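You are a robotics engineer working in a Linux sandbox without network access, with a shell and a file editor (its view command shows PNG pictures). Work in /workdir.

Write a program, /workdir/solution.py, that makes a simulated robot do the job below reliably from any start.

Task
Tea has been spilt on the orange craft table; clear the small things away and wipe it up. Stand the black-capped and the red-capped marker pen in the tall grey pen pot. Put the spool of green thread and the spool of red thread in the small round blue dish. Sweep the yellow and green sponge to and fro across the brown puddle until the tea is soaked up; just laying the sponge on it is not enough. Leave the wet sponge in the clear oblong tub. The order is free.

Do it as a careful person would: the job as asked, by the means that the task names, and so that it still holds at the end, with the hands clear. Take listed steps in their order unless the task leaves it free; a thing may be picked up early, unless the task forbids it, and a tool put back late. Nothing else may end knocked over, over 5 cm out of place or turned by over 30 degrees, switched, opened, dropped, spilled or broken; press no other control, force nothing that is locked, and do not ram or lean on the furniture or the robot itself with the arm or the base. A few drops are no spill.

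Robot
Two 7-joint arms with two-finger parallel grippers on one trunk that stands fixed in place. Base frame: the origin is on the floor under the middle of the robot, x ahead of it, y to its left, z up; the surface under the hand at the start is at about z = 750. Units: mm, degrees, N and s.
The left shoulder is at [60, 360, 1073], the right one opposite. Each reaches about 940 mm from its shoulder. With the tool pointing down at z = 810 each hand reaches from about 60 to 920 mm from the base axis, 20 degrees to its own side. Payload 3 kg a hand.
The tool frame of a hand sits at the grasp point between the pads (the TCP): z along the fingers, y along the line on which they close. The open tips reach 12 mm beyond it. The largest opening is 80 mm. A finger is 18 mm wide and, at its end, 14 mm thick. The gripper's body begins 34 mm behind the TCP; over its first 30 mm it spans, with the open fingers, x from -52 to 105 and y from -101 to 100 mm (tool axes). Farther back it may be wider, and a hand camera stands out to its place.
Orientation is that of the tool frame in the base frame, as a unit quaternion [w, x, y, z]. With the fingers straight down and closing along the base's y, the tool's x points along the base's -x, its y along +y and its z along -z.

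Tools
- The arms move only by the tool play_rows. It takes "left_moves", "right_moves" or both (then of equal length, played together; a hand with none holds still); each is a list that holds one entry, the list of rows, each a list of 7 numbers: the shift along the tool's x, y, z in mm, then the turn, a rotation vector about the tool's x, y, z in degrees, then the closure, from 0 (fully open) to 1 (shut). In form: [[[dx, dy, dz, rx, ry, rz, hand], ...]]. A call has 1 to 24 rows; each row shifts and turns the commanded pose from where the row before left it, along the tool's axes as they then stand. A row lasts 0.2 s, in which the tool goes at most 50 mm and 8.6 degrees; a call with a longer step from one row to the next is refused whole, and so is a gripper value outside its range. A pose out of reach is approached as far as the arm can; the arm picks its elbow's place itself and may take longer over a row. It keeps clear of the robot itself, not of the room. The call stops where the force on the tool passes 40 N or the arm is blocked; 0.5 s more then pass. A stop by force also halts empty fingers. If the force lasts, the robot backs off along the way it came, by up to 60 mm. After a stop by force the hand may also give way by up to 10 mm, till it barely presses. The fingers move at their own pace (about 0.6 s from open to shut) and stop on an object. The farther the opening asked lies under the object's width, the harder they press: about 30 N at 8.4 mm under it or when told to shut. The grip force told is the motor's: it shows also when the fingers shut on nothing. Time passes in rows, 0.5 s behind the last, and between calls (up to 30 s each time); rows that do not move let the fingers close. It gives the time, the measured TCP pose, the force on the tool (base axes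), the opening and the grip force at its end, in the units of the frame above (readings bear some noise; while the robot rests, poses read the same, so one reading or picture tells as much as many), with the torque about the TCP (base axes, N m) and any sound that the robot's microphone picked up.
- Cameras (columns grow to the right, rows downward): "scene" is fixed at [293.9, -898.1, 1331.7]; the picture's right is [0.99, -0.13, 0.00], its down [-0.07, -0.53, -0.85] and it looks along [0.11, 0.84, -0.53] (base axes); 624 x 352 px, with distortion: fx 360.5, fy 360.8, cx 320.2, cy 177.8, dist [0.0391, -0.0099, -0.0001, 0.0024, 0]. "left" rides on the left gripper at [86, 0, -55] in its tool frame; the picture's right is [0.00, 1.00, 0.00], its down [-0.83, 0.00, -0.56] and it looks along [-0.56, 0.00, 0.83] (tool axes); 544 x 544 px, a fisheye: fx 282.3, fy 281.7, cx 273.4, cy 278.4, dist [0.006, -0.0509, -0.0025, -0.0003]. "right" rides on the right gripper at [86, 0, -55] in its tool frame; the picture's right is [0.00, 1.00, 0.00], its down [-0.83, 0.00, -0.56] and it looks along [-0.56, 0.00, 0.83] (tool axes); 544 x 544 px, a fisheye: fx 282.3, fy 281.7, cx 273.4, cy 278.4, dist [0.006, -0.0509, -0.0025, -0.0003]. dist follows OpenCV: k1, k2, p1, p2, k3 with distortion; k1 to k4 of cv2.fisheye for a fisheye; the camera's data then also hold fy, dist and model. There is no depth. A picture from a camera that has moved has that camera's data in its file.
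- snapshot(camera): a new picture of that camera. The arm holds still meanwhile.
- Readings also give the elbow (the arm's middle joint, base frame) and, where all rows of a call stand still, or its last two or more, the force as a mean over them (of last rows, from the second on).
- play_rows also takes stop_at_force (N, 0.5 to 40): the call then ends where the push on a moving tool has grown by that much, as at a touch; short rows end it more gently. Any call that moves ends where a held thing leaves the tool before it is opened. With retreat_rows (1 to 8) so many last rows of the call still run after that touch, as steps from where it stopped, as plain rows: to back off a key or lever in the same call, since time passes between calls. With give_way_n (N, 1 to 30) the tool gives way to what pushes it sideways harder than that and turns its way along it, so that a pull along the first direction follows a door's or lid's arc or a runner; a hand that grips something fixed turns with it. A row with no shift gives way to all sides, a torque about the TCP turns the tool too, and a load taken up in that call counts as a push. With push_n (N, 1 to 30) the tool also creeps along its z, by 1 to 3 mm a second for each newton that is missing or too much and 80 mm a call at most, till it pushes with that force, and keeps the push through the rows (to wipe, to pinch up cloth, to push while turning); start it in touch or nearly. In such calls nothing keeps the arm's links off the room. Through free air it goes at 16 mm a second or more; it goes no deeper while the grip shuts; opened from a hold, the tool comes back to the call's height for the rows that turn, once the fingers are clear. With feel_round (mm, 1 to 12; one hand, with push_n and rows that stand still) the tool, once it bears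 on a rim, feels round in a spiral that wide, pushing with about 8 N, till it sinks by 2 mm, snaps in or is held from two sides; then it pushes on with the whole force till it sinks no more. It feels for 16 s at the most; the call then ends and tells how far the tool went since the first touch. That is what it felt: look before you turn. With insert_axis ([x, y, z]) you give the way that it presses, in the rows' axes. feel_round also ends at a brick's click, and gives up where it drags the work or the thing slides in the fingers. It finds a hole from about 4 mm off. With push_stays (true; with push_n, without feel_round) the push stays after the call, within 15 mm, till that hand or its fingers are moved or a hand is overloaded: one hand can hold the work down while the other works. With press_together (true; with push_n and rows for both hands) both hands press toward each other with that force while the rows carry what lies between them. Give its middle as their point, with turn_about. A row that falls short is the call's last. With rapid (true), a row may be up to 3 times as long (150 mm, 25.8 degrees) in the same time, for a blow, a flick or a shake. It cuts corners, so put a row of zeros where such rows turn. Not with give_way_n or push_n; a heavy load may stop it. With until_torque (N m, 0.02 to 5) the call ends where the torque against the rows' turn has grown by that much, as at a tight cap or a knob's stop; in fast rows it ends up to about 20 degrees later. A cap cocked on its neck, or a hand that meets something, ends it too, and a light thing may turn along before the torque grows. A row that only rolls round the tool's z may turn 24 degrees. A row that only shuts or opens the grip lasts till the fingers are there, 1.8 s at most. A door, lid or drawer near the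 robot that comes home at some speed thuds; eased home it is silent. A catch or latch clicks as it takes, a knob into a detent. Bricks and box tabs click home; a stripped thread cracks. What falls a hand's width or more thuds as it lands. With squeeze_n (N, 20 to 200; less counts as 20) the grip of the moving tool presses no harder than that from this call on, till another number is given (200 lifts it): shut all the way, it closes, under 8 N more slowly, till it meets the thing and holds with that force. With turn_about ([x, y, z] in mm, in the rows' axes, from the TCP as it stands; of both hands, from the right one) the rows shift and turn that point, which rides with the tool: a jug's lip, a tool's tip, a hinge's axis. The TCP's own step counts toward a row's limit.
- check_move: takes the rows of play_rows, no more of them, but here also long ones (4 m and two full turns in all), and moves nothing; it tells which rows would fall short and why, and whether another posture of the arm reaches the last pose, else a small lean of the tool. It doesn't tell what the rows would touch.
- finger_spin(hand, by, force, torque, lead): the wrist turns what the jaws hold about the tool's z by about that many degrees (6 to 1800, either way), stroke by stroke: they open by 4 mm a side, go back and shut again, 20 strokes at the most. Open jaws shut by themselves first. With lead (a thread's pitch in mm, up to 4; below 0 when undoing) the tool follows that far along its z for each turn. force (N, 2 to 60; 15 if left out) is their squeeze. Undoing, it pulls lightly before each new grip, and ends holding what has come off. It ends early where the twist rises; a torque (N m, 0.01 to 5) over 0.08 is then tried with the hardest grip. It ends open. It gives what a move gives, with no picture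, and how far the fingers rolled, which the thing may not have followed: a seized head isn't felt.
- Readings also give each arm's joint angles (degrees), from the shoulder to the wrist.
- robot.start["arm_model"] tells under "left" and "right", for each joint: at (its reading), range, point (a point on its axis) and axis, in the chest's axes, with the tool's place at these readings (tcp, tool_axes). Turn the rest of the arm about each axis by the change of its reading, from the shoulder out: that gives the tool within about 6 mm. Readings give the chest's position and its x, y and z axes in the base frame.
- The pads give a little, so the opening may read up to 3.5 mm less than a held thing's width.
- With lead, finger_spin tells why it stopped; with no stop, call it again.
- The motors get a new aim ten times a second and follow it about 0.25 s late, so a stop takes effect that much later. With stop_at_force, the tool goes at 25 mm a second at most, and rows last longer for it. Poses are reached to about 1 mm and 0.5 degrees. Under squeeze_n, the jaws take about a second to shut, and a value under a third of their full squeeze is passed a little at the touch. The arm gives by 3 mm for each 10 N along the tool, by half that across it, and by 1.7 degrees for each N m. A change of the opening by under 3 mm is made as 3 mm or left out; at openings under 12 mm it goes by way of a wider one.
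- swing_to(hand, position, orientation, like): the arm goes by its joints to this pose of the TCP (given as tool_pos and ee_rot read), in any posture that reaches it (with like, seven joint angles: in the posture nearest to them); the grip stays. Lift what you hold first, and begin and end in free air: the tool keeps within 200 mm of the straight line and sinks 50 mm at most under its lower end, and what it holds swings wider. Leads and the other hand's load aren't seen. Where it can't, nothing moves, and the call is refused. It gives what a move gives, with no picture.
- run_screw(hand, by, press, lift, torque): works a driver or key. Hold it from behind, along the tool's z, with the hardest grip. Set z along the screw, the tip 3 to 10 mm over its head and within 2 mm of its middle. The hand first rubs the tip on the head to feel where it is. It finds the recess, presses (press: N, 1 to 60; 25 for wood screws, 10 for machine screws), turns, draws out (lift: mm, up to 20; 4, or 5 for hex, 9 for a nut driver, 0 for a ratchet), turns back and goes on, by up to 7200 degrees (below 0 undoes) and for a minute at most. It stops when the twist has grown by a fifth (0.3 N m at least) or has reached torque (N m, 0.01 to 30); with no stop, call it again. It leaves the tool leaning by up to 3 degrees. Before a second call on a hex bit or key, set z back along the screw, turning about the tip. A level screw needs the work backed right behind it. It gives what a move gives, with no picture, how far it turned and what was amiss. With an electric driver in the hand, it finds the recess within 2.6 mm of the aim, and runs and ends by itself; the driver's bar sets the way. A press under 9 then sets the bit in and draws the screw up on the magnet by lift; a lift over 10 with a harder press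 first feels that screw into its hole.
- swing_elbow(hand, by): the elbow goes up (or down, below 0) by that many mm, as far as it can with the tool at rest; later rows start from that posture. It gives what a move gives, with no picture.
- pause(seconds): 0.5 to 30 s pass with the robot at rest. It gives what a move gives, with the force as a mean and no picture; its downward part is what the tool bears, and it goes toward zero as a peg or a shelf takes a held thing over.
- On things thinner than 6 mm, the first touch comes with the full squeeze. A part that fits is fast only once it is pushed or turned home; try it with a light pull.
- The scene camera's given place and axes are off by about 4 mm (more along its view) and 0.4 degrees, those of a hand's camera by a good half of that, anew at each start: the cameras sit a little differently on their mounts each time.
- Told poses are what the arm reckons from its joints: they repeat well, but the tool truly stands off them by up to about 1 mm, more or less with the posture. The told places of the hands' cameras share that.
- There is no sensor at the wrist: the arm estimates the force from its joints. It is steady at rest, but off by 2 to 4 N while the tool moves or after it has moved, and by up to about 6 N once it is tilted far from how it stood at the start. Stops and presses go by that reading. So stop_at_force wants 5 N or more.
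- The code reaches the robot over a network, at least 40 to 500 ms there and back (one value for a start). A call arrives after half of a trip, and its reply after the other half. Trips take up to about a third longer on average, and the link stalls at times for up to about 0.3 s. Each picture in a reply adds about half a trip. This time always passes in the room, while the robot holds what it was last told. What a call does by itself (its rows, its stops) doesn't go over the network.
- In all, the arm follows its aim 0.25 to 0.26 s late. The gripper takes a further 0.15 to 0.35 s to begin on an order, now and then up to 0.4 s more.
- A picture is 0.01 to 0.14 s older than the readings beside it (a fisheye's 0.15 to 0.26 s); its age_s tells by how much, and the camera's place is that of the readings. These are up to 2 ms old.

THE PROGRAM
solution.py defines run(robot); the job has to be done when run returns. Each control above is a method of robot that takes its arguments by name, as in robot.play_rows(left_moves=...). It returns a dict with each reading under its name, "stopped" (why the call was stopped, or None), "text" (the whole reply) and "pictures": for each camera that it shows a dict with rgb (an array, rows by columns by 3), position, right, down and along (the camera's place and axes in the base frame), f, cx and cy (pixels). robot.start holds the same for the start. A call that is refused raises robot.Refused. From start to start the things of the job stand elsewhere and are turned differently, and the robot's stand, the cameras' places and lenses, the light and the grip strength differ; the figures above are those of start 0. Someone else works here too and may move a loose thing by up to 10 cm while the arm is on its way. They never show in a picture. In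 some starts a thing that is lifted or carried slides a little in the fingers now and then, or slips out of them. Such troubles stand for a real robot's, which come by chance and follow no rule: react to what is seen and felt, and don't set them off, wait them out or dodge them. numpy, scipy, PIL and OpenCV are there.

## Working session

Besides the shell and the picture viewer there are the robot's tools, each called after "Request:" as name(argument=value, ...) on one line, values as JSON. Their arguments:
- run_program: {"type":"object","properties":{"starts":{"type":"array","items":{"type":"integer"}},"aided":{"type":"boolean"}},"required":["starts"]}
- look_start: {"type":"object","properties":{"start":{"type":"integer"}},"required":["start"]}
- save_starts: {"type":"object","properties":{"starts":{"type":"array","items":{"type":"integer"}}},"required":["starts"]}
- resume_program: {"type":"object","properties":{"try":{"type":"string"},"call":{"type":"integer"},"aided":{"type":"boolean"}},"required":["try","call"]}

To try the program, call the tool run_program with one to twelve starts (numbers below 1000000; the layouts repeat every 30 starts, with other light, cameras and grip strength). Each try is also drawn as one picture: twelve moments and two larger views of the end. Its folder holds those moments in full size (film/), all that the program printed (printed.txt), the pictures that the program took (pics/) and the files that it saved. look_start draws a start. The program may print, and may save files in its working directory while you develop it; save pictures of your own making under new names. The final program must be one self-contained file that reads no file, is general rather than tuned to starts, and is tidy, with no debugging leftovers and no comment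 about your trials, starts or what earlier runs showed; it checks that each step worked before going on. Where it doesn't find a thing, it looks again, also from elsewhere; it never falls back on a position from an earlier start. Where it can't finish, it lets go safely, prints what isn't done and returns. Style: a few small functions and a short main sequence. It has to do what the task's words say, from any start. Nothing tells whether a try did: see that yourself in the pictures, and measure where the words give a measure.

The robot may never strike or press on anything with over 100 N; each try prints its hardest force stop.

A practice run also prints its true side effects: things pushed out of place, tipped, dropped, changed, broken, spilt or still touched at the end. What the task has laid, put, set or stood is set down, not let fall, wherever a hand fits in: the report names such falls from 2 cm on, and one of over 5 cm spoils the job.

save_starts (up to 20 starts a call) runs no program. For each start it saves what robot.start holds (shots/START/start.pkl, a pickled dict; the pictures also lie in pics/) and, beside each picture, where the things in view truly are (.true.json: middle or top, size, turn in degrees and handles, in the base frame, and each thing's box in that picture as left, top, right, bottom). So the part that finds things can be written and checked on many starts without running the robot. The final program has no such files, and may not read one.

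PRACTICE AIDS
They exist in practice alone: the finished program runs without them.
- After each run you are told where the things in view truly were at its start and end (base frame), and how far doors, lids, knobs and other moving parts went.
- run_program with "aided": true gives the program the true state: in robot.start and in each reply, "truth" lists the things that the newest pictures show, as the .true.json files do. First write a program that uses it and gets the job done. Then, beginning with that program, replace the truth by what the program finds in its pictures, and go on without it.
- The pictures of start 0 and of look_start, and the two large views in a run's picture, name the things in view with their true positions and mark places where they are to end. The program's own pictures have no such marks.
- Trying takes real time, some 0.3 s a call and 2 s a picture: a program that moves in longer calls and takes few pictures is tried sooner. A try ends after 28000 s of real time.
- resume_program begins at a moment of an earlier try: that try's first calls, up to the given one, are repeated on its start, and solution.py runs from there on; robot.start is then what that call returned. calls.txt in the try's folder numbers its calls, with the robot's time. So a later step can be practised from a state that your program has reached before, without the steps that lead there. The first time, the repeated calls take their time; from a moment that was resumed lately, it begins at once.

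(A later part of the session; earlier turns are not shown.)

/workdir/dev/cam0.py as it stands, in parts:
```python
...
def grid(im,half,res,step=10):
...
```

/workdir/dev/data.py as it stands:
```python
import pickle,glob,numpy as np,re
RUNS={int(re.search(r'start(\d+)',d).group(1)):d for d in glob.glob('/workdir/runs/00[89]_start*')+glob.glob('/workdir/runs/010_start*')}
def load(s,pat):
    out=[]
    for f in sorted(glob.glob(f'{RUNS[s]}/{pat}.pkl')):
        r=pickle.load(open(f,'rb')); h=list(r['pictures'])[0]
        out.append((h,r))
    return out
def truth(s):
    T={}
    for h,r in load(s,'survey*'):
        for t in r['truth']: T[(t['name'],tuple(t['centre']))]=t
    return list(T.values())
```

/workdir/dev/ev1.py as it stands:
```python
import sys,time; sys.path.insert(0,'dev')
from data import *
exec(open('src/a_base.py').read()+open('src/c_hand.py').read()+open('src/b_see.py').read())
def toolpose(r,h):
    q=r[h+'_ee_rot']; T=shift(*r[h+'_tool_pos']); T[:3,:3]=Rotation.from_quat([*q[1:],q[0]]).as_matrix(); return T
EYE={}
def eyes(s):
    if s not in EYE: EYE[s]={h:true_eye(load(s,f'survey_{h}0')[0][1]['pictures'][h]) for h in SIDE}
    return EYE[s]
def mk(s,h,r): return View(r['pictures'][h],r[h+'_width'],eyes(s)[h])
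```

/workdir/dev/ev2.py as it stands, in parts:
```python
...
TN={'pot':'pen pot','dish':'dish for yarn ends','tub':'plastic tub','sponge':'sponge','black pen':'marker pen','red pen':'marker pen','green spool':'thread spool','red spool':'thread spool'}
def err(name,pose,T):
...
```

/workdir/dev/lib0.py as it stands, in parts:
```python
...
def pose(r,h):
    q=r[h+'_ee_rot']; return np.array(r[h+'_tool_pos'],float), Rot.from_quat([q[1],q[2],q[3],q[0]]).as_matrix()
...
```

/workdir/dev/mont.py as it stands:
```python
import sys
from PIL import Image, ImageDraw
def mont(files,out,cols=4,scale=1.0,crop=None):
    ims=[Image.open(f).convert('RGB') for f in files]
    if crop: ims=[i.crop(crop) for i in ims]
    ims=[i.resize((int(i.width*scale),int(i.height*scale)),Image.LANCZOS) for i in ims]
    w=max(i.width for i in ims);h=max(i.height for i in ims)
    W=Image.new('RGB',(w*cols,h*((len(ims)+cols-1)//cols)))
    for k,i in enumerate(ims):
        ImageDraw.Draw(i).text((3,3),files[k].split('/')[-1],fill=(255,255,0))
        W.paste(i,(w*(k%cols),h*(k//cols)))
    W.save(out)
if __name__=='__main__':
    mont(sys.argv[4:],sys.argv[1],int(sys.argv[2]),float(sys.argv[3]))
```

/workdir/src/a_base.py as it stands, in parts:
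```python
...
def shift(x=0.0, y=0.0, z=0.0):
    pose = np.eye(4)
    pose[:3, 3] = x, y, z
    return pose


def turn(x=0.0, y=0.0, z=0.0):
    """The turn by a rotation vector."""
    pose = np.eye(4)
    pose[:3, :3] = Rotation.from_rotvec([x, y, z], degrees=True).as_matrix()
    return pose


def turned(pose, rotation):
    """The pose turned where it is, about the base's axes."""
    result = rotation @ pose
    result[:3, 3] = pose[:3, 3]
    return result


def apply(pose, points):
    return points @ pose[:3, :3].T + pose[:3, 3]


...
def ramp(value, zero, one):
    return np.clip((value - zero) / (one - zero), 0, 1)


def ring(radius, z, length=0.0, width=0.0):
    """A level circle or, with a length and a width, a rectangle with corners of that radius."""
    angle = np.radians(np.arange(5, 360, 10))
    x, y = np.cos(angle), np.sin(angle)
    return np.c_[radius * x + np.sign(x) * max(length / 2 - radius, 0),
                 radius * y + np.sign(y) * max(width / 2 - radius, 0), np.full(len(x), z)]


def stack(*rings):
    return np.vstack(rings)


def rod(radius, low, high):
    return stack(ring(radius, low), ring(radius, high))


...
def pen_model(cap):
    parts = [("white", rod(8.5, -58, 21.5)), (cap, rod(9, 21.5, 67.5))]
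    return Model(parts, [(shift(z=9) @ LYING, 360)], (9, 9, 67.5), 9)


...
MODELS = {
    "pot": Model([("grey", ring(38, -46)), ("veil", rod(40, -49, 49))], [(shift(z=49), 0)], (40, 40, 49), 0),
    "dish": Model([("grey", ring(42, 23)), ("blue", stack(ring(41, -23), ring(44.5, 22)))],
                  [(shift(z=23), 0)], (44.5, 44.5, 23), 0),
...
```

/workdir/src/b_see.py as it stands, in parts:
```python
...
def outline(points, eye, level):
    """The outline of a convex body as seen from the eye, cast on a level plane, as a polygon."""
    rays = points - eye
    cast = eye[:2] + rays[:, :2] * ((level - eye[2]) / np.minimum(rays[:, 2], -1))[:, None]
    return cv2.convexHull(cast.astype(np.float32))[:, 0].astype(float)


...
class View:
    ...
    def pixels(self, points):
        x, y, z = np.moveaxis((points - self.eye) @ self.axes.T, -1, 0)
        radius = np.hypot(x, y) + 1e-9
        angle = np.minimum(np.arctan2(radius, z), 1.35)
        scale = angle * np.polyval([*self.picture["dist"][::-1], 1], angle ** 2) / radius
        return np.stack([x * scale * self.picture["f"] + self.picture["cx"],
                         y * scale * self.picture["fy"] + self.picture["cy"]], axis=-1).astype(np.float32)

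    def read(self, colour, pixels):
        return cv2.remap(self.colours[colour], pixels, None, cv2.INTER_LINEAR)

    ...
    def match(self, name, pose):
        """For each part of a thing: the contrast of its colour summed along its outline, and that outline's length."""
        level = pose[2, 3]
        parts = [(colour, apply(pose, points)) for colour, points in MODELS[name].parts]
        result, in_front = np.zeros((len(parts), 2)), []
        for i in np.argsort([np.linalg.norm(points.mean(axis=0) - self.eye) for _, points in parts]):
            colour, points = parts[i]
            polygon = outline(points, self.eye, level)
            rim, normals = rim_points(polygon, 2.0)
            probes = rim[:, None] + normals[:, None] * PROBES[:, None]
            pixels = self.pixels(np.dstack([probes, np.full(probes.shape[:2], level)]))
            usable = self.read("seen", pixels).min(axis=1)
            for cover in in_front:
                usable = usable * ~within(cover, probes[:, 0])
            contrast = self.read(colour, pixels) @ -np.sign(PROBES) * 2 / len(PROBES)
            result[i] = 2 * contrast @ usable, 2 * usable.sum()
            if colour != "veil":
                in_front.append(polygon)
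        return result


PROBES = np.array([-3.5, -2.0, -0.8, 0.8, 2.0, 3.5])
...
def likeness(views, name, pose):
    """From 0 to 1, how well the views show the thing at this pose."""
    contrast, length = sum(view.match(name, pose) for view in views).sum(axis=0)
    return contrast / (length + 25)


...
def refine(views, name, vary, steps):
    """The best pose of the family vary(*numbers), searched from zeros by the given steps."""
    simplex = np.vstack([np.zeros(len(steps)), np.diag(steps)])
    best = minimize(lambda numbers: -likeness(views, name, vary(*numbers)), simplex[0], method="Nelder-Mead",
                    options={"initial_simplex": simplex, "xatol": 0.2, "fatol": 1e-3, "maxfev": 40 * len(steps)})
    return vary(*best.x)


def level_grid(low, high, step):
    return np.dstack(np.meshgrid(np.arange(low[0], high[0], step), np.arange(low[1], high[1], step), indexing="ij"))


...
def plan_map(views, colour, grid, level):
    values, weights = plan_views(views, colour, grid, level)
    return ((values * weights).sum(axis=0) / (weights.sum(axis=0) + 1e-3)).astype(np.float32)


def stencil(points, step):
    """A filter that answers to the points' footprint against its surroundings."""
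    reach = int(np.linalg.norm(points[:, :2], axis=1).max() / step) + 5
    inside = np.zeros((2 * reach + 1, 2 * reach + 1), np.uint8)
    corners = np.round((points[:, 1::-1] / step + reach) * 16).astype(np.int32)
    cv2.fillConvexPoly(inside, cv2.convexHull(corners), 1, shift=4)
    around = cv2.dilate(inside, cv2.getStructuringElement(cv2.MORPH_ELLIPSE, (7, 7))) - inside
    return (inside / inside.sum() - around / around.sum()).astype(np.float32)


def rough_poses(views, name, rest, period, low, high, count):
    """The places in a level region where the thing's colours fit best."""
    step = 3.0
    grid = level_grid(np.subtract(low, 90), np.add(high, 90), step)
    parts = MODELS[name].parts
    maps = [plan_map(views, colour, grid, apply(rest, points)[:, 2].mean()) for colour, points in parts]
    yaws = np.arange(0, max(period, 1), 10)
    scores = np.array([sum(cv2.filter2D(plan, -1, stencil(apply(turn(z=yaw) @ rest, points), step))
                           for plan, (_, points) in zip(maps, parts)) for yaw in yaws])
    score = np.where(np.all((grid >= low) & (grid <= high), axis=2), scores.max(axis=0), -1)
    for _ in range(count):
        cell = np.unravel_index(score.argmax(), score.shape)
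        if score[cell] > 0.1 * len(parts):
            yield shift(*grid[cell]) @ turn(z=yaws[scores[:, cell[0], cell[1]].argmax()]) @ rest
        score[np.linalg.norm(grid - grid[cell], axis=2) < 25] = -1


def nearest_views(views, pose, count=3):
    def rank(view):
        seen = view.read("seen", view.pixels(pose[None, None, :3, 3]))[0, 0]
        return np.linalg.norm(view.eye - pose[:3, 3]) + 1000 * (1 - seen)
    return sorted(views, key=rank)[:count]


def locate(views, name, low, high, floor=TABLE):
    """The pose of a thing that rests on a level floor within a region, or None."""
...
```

View /workdir/view/m.png

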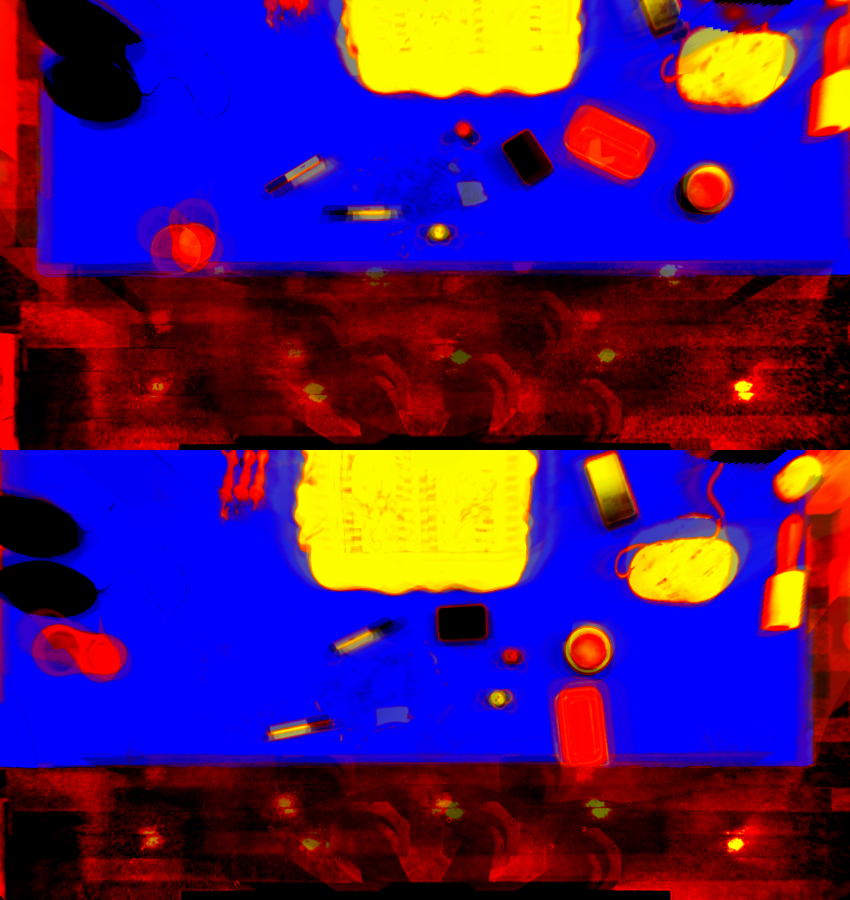

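```bash
cd /workdir && python3 - <<'E'
s=open('src/b_see.py').read()
s=s.replace('''    reach = int(np.linalg.norm(points[:, :2], axis=1).max() / step) + 5''','''    reach = int(np.linalg.norm(points[:, :2], axis=1).max() / step) + 8''')
s=s.replace('''    around = cv2.dilate(inside, cv2.getStructuringElement(cv2.MORPH_ELLIPSE, (7, 7))) - inside
''','''    away = cv2.distanceTransform(1 - inside, cv2.DIST_L2, 5) * step
    around = (away > 6) & (away < 18)
''')
s=s.replace("score[np.linalg.norm(grid - grid[cell], axis=2) < 25] = -1","score[np.linalg.norm(grid - grid[cell], axis=2) < max(MODELS[name].half) + 5] = -1")
s=s.replace('''        result, in_front = np.zeros((len(parts), 2)), []
''','''        blur = np.clip(np.linalg.norm(pose[:3, 3] - self.eye) / 200, 1, 2)
        result, in_front = np.zeros((len(parts), 2)), []
''').replace("normals[:, None] * PROBES[:, None]","normals[:, None] * blur * PROBES[:, None]")
open('src/b_see.py','w').write(s)
E
cat > dev/ev3.py <<'E'
import sys,time; sys.path.insert(0,'dev')
from ev2 import *
a,b=int(sys.argv[1]),int(sys.argv[2]); R=[]
for s in range(a,b):
    views=[mk(s,h,r) for h,r in load(s,'survey*')]; C=[mk(s,h,r) for h,r in load(s,'close*')]; T=truth(s)
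    for name in MODELS:
        p=locate(views,name,(200,-800),(1000,800))
        if p is None: print(s,name,'NONE',flush=True); continue
        e=err(name,p,T); L=likeness(nearest_views(views,p),name,p)
        if e is None or np.hypot(*e[:2])>8 or abs(e[2])>5: print(s,name,'survey',e,L)
        near=nearest_views(C,p,1)
        q=locate(near,name,p[:2,3]-120,p[:2,3]+120)
        if q is None: print(s,name,'close NONE',np.round(near[0].eye-p[:3,3]),flush=True); continue
        e2=err(name,q,T); L2=likeness(near,name,q)
        if e2 is None or np.hypot(*e2[:2])>3.5 or abs(e2[2])>3: print(s,name,'close',np.round(e2,1),L2,np.round(near[0].eye-p[:3,3]),flush=True)
        if e and e2: R.append((name,*e,L,*e2,L2))
pickle.dump(R,open(f'/tmp/ev3_{a}.pkl','wb'))
E
cat > dev/ev3s.py <<'E'
import pickle,glob,numpy as np
R=sum([pickle.load(open(f,'rb')) for f in glob.glob('/tmp/ev3_*.pkl')],[])
np.set_printoptions(precision=2,suppress=True,linewidth=200)
for n in sorted({r[0] for r in R}):
    A=np.array([r[1:] for r in R if r[0]==n]); print('%-12s'%n,len(A),'mean',A.mean(0),'sd',A.std(0),'minL',A[:,3].min().round(2),A[:,7].min().round(2))
E
export OMP_NUM_THREADS=1 OPENBLAS_NUM_THREADS=1; time (python3 dev/ev3.py 40 55 > /tmp/a.txt 2>&1 & python3 dev/ev3.py 55 70 > /tmp/b.txt 2>&1; wait); cat /tmp/a.txt /tmp/b.txt; python3 dev/ev3s.py
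```

```text
40 pot close NONE [-10. -26. 210.]
41 pot close NONE [-29. -22. 201.]
41 black pen close [ 0.4 -3.8 -0.5] 0.8153462645408505 [ -5.   7. 252.]
42 tub close NONE [-67.  93. 170.]
43 tub close [-1.5 21.1  0.1] 0.4305757158049082 [-12. -44. 190.]
44 dish close [3.6 2.2 0. ] 0.4500987790360187 [-31. -47. 194.]
46 sponge survey (np.float64(-4.309922624868705), np.float64(1.137495609983489), np.float64(7.138824084572491)) 0.4153594307951251
47 sponge close [-3.5  0.2 -0.8] 0.5539633925890909 [-84. -16. 198.]
47 black pen close [-5.2 -0.9 -0.9] 0.7817527147064204 [-109.  -33.  227.]
49 sponge close [ 2.7 -2.9 -0.6] 0.5517903682747083 [-13. -23. 213.]
49 black pen close [-3.5 -0.9 -0.9] 0.8146541320968902 [-10.  12. 243.]
51 dish close [3.5 0.7 0. ] 0.4096602774499094 [ -0.   3. 208.]
53 tub close [18.3  6.4 -0.1] 0.4346304532333028 [-32.  -3. 192.]
53 sponge close [-0.6  3.8  0.2] 0.6205341452623713 [ -5.  14. 215.]
53 black pen close [ 2.9  3.3 -1.1] 0.8142954086606699 [  3.  13. 254.]
53 red pen close [-0.1  4.1 -0.3] 0.7288418644719762 [-22.  84. 226.]
54 dish close [3.9 0.6 0. ] 0.43223835439762437 [-20.  34. 205.]
55 black pen close [-2.2  2.9 -0.3] 0.83775369594885 [-26. -41. 244.]
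58 black pen close [ 4.1 -4.2 -0.5] 0.8534383053601791 [-83.  28. 222.]
61 black pen close [ 6.2  0.5 -0.3] 0.8047548170501126 [-57.  71. 227.]
63 dish close [ 3.6 -1.2  0. ] 0.42029739133638816 [ -4. -52. 200.]
65 red pen close [-0.1 -3.9 -0.1] 0.8076043542020014 [-55. -63. 229.]
66 pot close NONE [ -5. -33. 212.]
66 red pen close [-3.5  1.1 -0.6] 0.8166827627571844 [-46.  -2. 248.]
67 dish close [4.3 1.1 0. ] 0.4216818154138161 [  6. -11. 215.]
67 black pen close [ 2.4 -2.9 -0.6] 0.8386466852816178 [ 22.   4. 262.]
black pen    30 mean [-0.88 -0.23 -0.63  0.75  0.01 -0.24 -0.57  0.82] sd [2.01 2.03 0.42 0.07 2.37 1.94 0.35 0.02] minL 0.6 0.78
dish         30 mean [-1.35 -0.25  0.    0.71  1.07  0.22  0.    0.5 ] sd [1.94 1.76 0.   0.03 1.75 1.39 0.   0.07] minL 0.66 0.4
green spool  30 mean [-0.59 -0.48  0.    0.73  0.    0.06  0.    0.73] sd [1.36 1.28 0.   0.06 1.18 0.93 0.   0.04] minL 0.57 0.63
pot          27 mean [-0.59 -0.67  0.    0.64 -0.54 -0.25  0.    0.5 ] sd [1.69 1.75 0.   0.03 1.19 1.08 0.   0.06] minL 0.56 0.41
red pen      30 mean [-1.29 -0.63 -0.33  0.76 -0.77 -0.13 -0.38  0.8 ] sd [2.01 1.95 0.48 0.08 1.68 1.88 0.35 0.03] minL 0.52 0.73
red spool    30 mean [-0.63 -0.46  0.    0.77 -0.05  0.03  0.    0.76] sd [1.45 1.13 0.   0.06 0.98 0.91 0.   0.02] minL 0.58 0.68
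sponge       30 mean [-0.44 -0.57  0.47  0.62  0.12 -0.01  0.12  0.59] sd [1.57 1.39 1.31 0.06 1.38 1.78 0.44 0.05] minL 0.42 0.42
tub          29 mean [-0.04 -0.43 -0.1   0.78  0.34  0.89 -0.03  0.73] sd [1.53 1.44 0.3  0.04 3.49 4.07 0.43 0.09] minL 0.68 0.43
real	4m30.016s
user	8m48.716s
sys	0m2.207s
```

```bash
cd /workdir && cat > dev/t17.py <<'E'
import sys; sys.path.insert(0,'dev')
from ev2 import *
from PIL import Image
def tpose(t,name):
    P=shift(*t['centre'][:2],750)
    if 'pen' in name or name=='tub': P=P@turn(z=t['yaw'])
    if name=='sponge':
        C=np.array(t['corners']); d=C[1:3]-C[0:2]; d=d[np.argmax(np.linalg.norm(d,axis=1))]; P=P@turn(z=np.degrees(np.arctan2(d[1],d[0])))
    return P@MODELS[name].rests[0][0]
if __name__=='__main__':
  rows=[]
  for name,cols,rad in (('pot','grey,veil,table',65),('dish','grey,blue,table',60),('black pen','white,black,red',80)):
    ims=[];ims2=[]
    for s in (40,41,44,66,58):
        C=[mk(s,h,r) for h,r in load(s,'close*')]
        for t in [t for t in truth(s) if t['name']==TN[name]][:1]:
            P=tpose(t,name); v=nearest_views(C,P,1)[0]; c=P[:3,3]; n=300
            g=level_grid(c[:2]-rad,c[:2]+rad,2*rad/n)[:n,:n]; px=v.pixels(np.dstack([g,np.full(g.shape[:2],c[2])]))
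            im=cv2.remap(v.picture['rgb'],px,None,1); m=np.zeros_like(im)
            for k,cc in enumerate(cols.split(',')): m[...,k]=v.read(cc,px)*255
            for col,pts in MODELS[name].parts:
                o=(outline(apply(P,pts),v.eye,c[2])-c[:2]+rad)*n/2/rad
                for i_ in (im,m): cv2.polylines(i_,[(o[:,::-1]*16).astype('i4')],True,(0,255,255),1,shift=4)
            ims.append(im); ims2.append(m)
    rows+= [np.hstack(ims),np.hstack(ims2)] if name!='black pen' else [np.hstack(ims)]
  Image.fromarray(np.vstack(rows)).save('view/m.png')
E
python3 dev/t17.py
```

```text
(no output)
```

View /workdir/view/m.png

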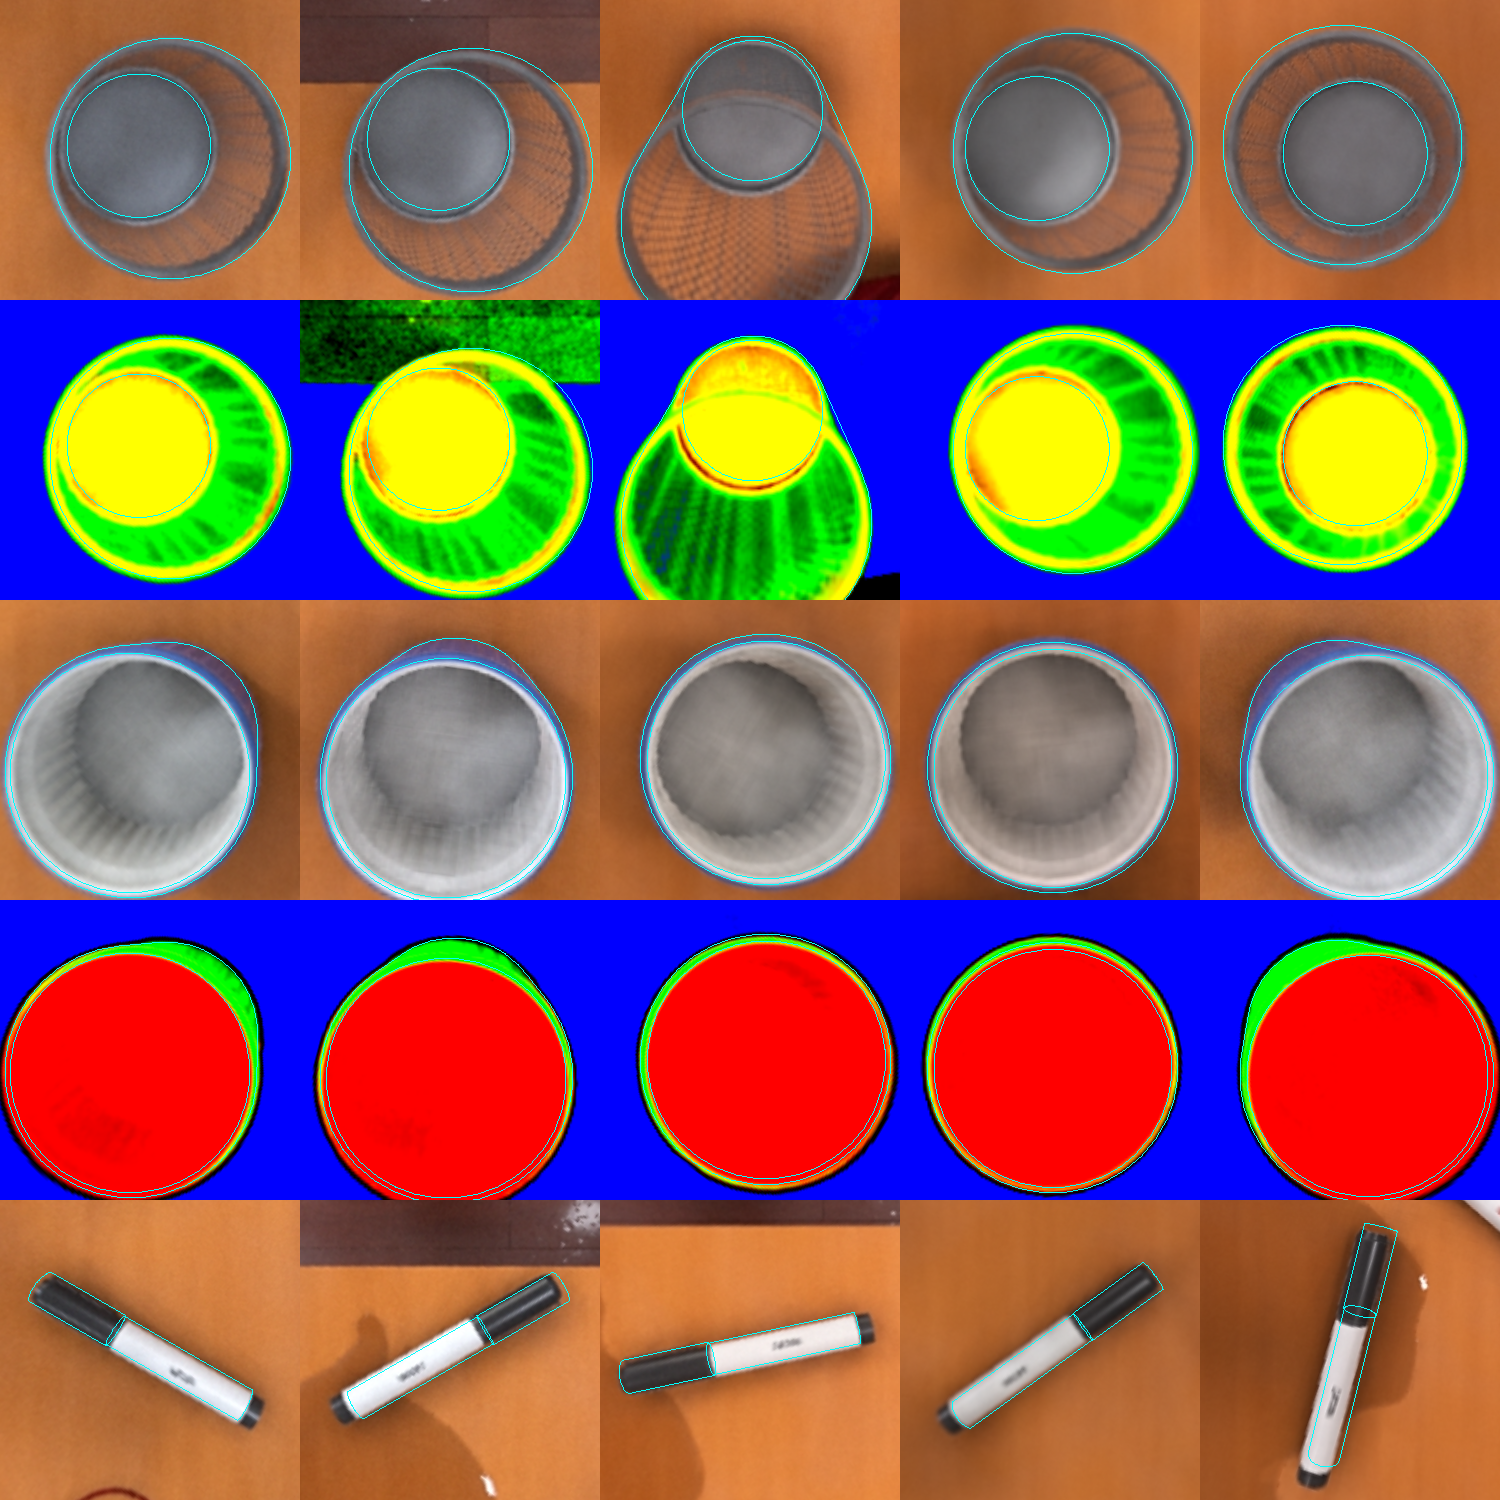

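```bash
cd /workdir && cat > dev/t18.py <<'E'
import sys; sys.path.insert(0,'dev')
from t17 import *
S=range(40,70,2)
D={s:[mk(s,h,r) for h,r in load(s,'close*')] for s in S}
for s in S:
    for v in D[s]:
        for k in list(v.colours): v.colours[k]=v.colours[k].astype('f4')
def test(name,parts,label):
    MODELS[name]=MODELS[name]._replace(parts=parts); E=[]
    for s in S:
        t=[t for t in truth(s) if t['name']==TN[name]][0]; P=tpose(t,name); near=nearest_views(D[s],P,1)
        q=refine(near,name,lambda x,y:shift(x,y)@P,[2,2]); m=near[0].match(name,q)
        E.append([*(q-P)[:2,3],likeness(near,name,q),*(m[:,0]/(m[:,1]+25))])
    E=np.array(E); print(name,label,'mean',E.mean(0).round(2),'sd',E[:,:2].std(0).round(2),'min',E[:,2:].min(0).round(2),flush=True)
for r in (40,41.5):
  for top in (-44,-40):
    test('pot',[("grey", rod(r,-49,top)), ("veil", rod(r+.5, -49, 49))],(r,top))
for r in (42,43,44):
    test('dish',[("grey", ring(r, 23)), ("blue", stack(ring(40, -23), ring(44, 22)))],r)
    test('dish',[("grey", ring(r, 23))],r)
for d in (0,2,4):
    test('sponge',[("green", stack(ring(7, 9, 96-d, 64-d), ring(7, 16, 96-d, 64-d)))],d)
E
python3 dev/t18.py; python3 - <<'E'
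import sys; sys.path.insert(0,'/workdir/dev')
from data import *
for s in (58,61,47):
    print({(t['name'],tuple(t['centre']),t['yaw']) for h,r in load(s,'*') for t in r['truth'] if 'marker' in t['name']})
E
```

```text
pot (40, -44) mean [-0.02  0.19  0.69  0.52  0.75] sd [1.22 0.83] min [0.55 0.34 0.65]
pot (40, -40) mean [-0.01  0.21  0.75  0.66  0.75] sd [1.2 0.8] min [0.6  0.45 0.65]
pot (41.5, -44) mean [0.1  0.39 0.72 0.69 0.69] sd [1.23 0.76] min [0.65 0.55 0.6 ]
pot (41.5, -40) mean [-0.26  0.31  0.74  0.71  0.71] sd [1.27 0.86] min [0.68 0.63 0.63]
dish 42 mean [0.56 0.61 0.49 0.45 0.36] sd [1.62 1.34] min [0.41 0.41 0.  ]
dish 42 mean [1.87 0.11 0.47 0.47] sd [1.22 1.43] min [0.41 0.41]
dish 43 mean [0.24 0.25 0.66 0.67 0.27] sd [1.07 0.7 ] min [0.59 0.59 0.  ]
dish 43 mean [0.39 0.26 0.67 0.67] sd [1.09 0.84] min [0.59 0.59]
dish 44 mean [0.26 0.09 0.77 0.8  0.21] sd [1.06 0.85] min [0.7  0.73 0.  ]
dish 44 mean [0.33 0.02 0.8  0.8 ] sd [0.99 0.86] min [0.73 0.73]
sponge 0 mean [0.39 0.89 0.58 0.58] sd [1.18 1.67] min [0.46 0.46]
sponge 2 mean [-0.37 -0.3   0.78  0.78] sd [0.77 1.03] min [0.67 0.67]
sponge 4 mean [-0.69 -0.31  0.8   0.8 ] sd [0.88 0.76] min [0.74 0.74]
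{('marker pen', (629.0, 190.0, 759.0), 49.0), ('marker pen', (688.0, 89.0, 759.0), 166.0)}
{('marker pen', (637.0, 184.0, 759.0), -152.0), ('marker pen', (685.0, 356.0, 759.0), -17.0)}
{('marker pen', (864.0, 506.0, 759.0), -90.0), ('marker pen', (864.0, 406.0, 759.0), 6.0)}
```

```bash
cd /workdir && python3 - <<'E'
s=open('src/a_base.py').read()
s=s.replace('''[("grey", ring(38, -46)), ("veil", rod(40, -49, 49))]''','''[("grey", rod(41, -49, -41)), ("veil", rod(41, -49, 49))]''')
s=s.replace('''[("grey", ring(42, 23)), ("blue", stack(ring(41, -23), ring(44.5, 22)))]''','''[("grey", ring(44, 23)), ("blue", stack(ring(40, -23), ring(44, 21)))]''')
s=s.replace("96, 64","93, 61")
open('src/a_base.py','w').write(s)
s=open('src/b_see.py').read()
s=s.replace("apply(rest, points)[:, 2].mean())","apply(rest, points)[:, 2].max() - 5)")
open('src/b_see.py','w').write(s)
E
cat > dev/t19.py <<'E'
import sys; sys.path.insert(0,'dev')
from t17 import *
E=[]
for s in range(40,70):
    C=[mk(s,h,r) for h,r in load(s,'close*') if h=='left']
    for t in [t for t in truth(s) if t['name']=='marker pen']:
        P=tpose(t,'red pen'); near=nearest_views(C,P,1)
        name=max(('red pen','black pen'),key=lambda n:likeness(near,n,P))
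        q=refine(near,name,lambda x,y,a:shift(x,y)@turned(P,turn(z=a)),[2,2,2]); d=(np.linalg.inv(P)@q)[:3,3]
        E.append([d[2],d[1],name=='red pen'])
E=np.array(E)
for k in (0,1): print(E[E[:,2]==k].mean(0),E[E[:,2]==k].std(0))
E
python3 dev/t19.py
```

```text
[-2.10477933  0.91676171  0.        ] [1.57683985 1.21337565 0.        ]
[-1.14619132  1.36333595  1.        ] [1.22208554 1.30210837 0.        ]
```

```bash
cd /workdir && sed -i 's/("white", rod(8.5, -58, 21.5)), (cap, rod(9, 21.5, 67.5))/("white", rod(8.5, -59.5, 20)), (cap, rod(9, 20, 66.5))/' src/a_base.py && cat > dev/t20.py <<'E'
import sys; sys.path.insert(0,'dev')
from ev2 import *
from PIL import Image
rows=[]
for s in map(int,sys.argv[1].split(',')):
    views=[mk(s,h,r) for h,r in load(s,'survey*')]
    x0=[t for t in truth(s) if t['name']=='sponge'][0]['centre'][0]
    g=level_grid((x0-300,-300),(x0+240,420),3)
    ims=[]
    for i in (0,3):
        v=views[i]; px=v.pixels(np.dstack([g,np.full(g.shape[:2],750)]))
        ims.append(cv2.remap(v.picture['rgb'],px,None,1))
        ims.append(cv2.applyColorMap((ramp(v.read('tint',px),-.15,.35)*255).astype('u1'),cv2.COLORMAP_JET)[...,::-1])
    ims.append(cv2.applyColorMap((ramp(plan_map(views,'tint',g,750),-.15,.35)*255).astype('u1'),cv2.COLORMAP_JET)[...,::-1])
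    ims.append(cv2.applyColorMap((ramp(plan_map(views,'light',g,750),-.7,.3)*255).astype('u1'),cv2.COLORMAP_JET)[...,::-1])
    rows.append(np.hstack([i[::-1,::-1] for i in ims]))
Image.fromarray(np.vstack(rows)).save('view/m.png')
E
python3 dev/t20.py 40,42,43,46,49,51,56,63
```

```text
(no output)
```

View /workdir/view/m.png

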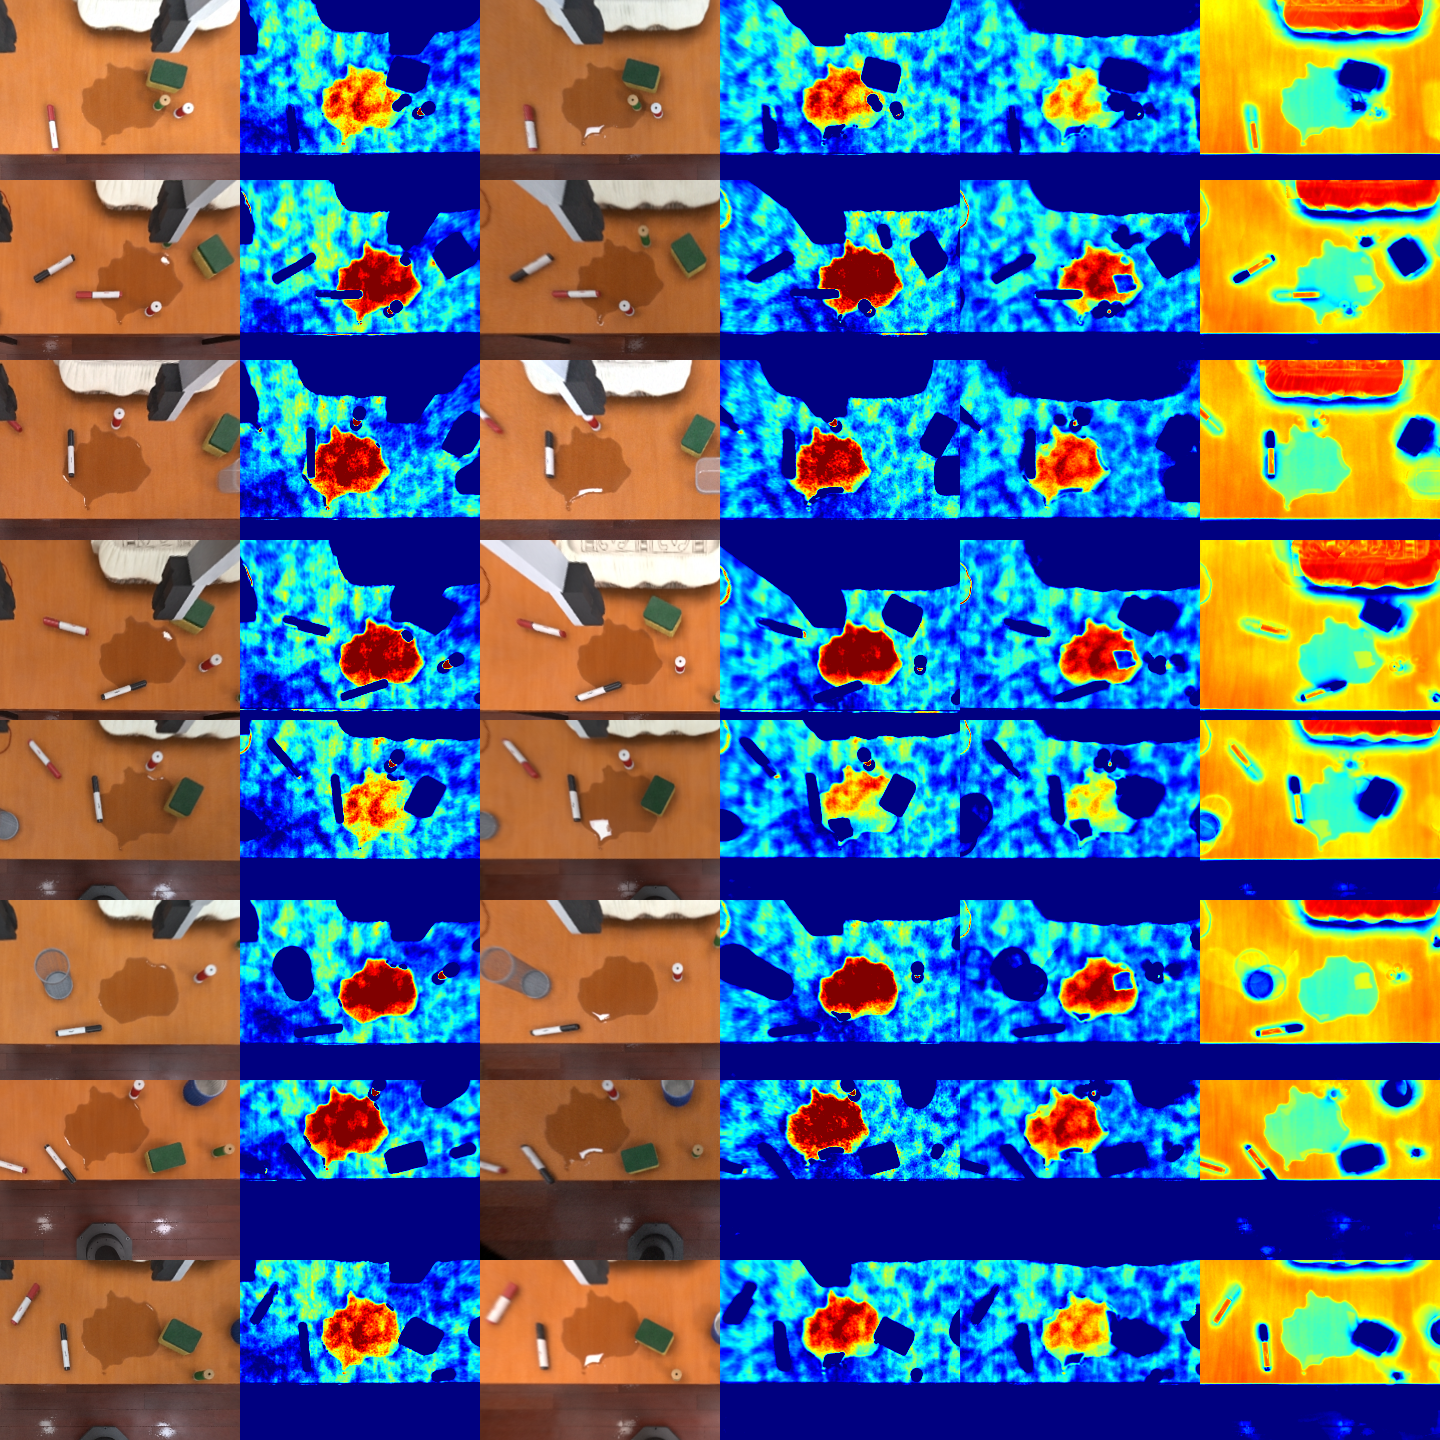

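```bash
cd /workdir && ls runs/007_start0 runs/007_start0/pics runs/005_start0/pics; python3 dev/mont.py view/m.png 4 0.7 runs/007_start0/pics/*right.png; python3 - <<'E'
import sys; sys.path.insert(0,'/workdir/dev')
from data import *
from collections import Counter
N={'marker pen':2,'thread spool':2,'pen pot':1,'sponge':1,'plastic tub':1,'dish for yarn ends':1}
for s in range(40,70):
    c=Counter(n for n,_ in {(t['name'],tuple(t['centre'])) for h,r in load(s,'*') for t in r['truth']})
    x={n:c[n] for n in N if c[n]!=N[n]}
    if x: print(s,x,sorted({(t['name'],tuple(t['centre'])) for h,r in load(s,'*') for t in r['truth'] if t['name'] in x}))
E
```

```text
runs/005_start0/pics:
000_left.json
000_left.png
000_right.json
000_right.png
000_scene.json
000_scene.png
006_right.json
006_right.png
012_right.json
012_right.png
014_right.json
014_right.png
015_left.json
015_left.png
026_right.json
026_right.png
031_left.json
031_left.png
040_left.json
040_left.png
041_right.json
041_right.png
042_scene.json
042_scene.png

runs/007_start0:
a.pkl
b.pkl
b2.pkl
c.pkl
calls.txt
d.pkl
e.pkl
f.pkl
film
film.png
g.pkl
pics
printed.txt
solution.py

runs/007_start0/pics:
049_right.json
049_right.png
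054_right.json
054_right.png
055_left.json
055_left.png
058_right.json
058_right.png
059_scene.json
059_scene.png
062_right.json
062_right.png
063_scene.json
063_scene.png
065_scene.json
065_scene.png
067_right.json
067_right.png
070_right.json
070_right.png
```

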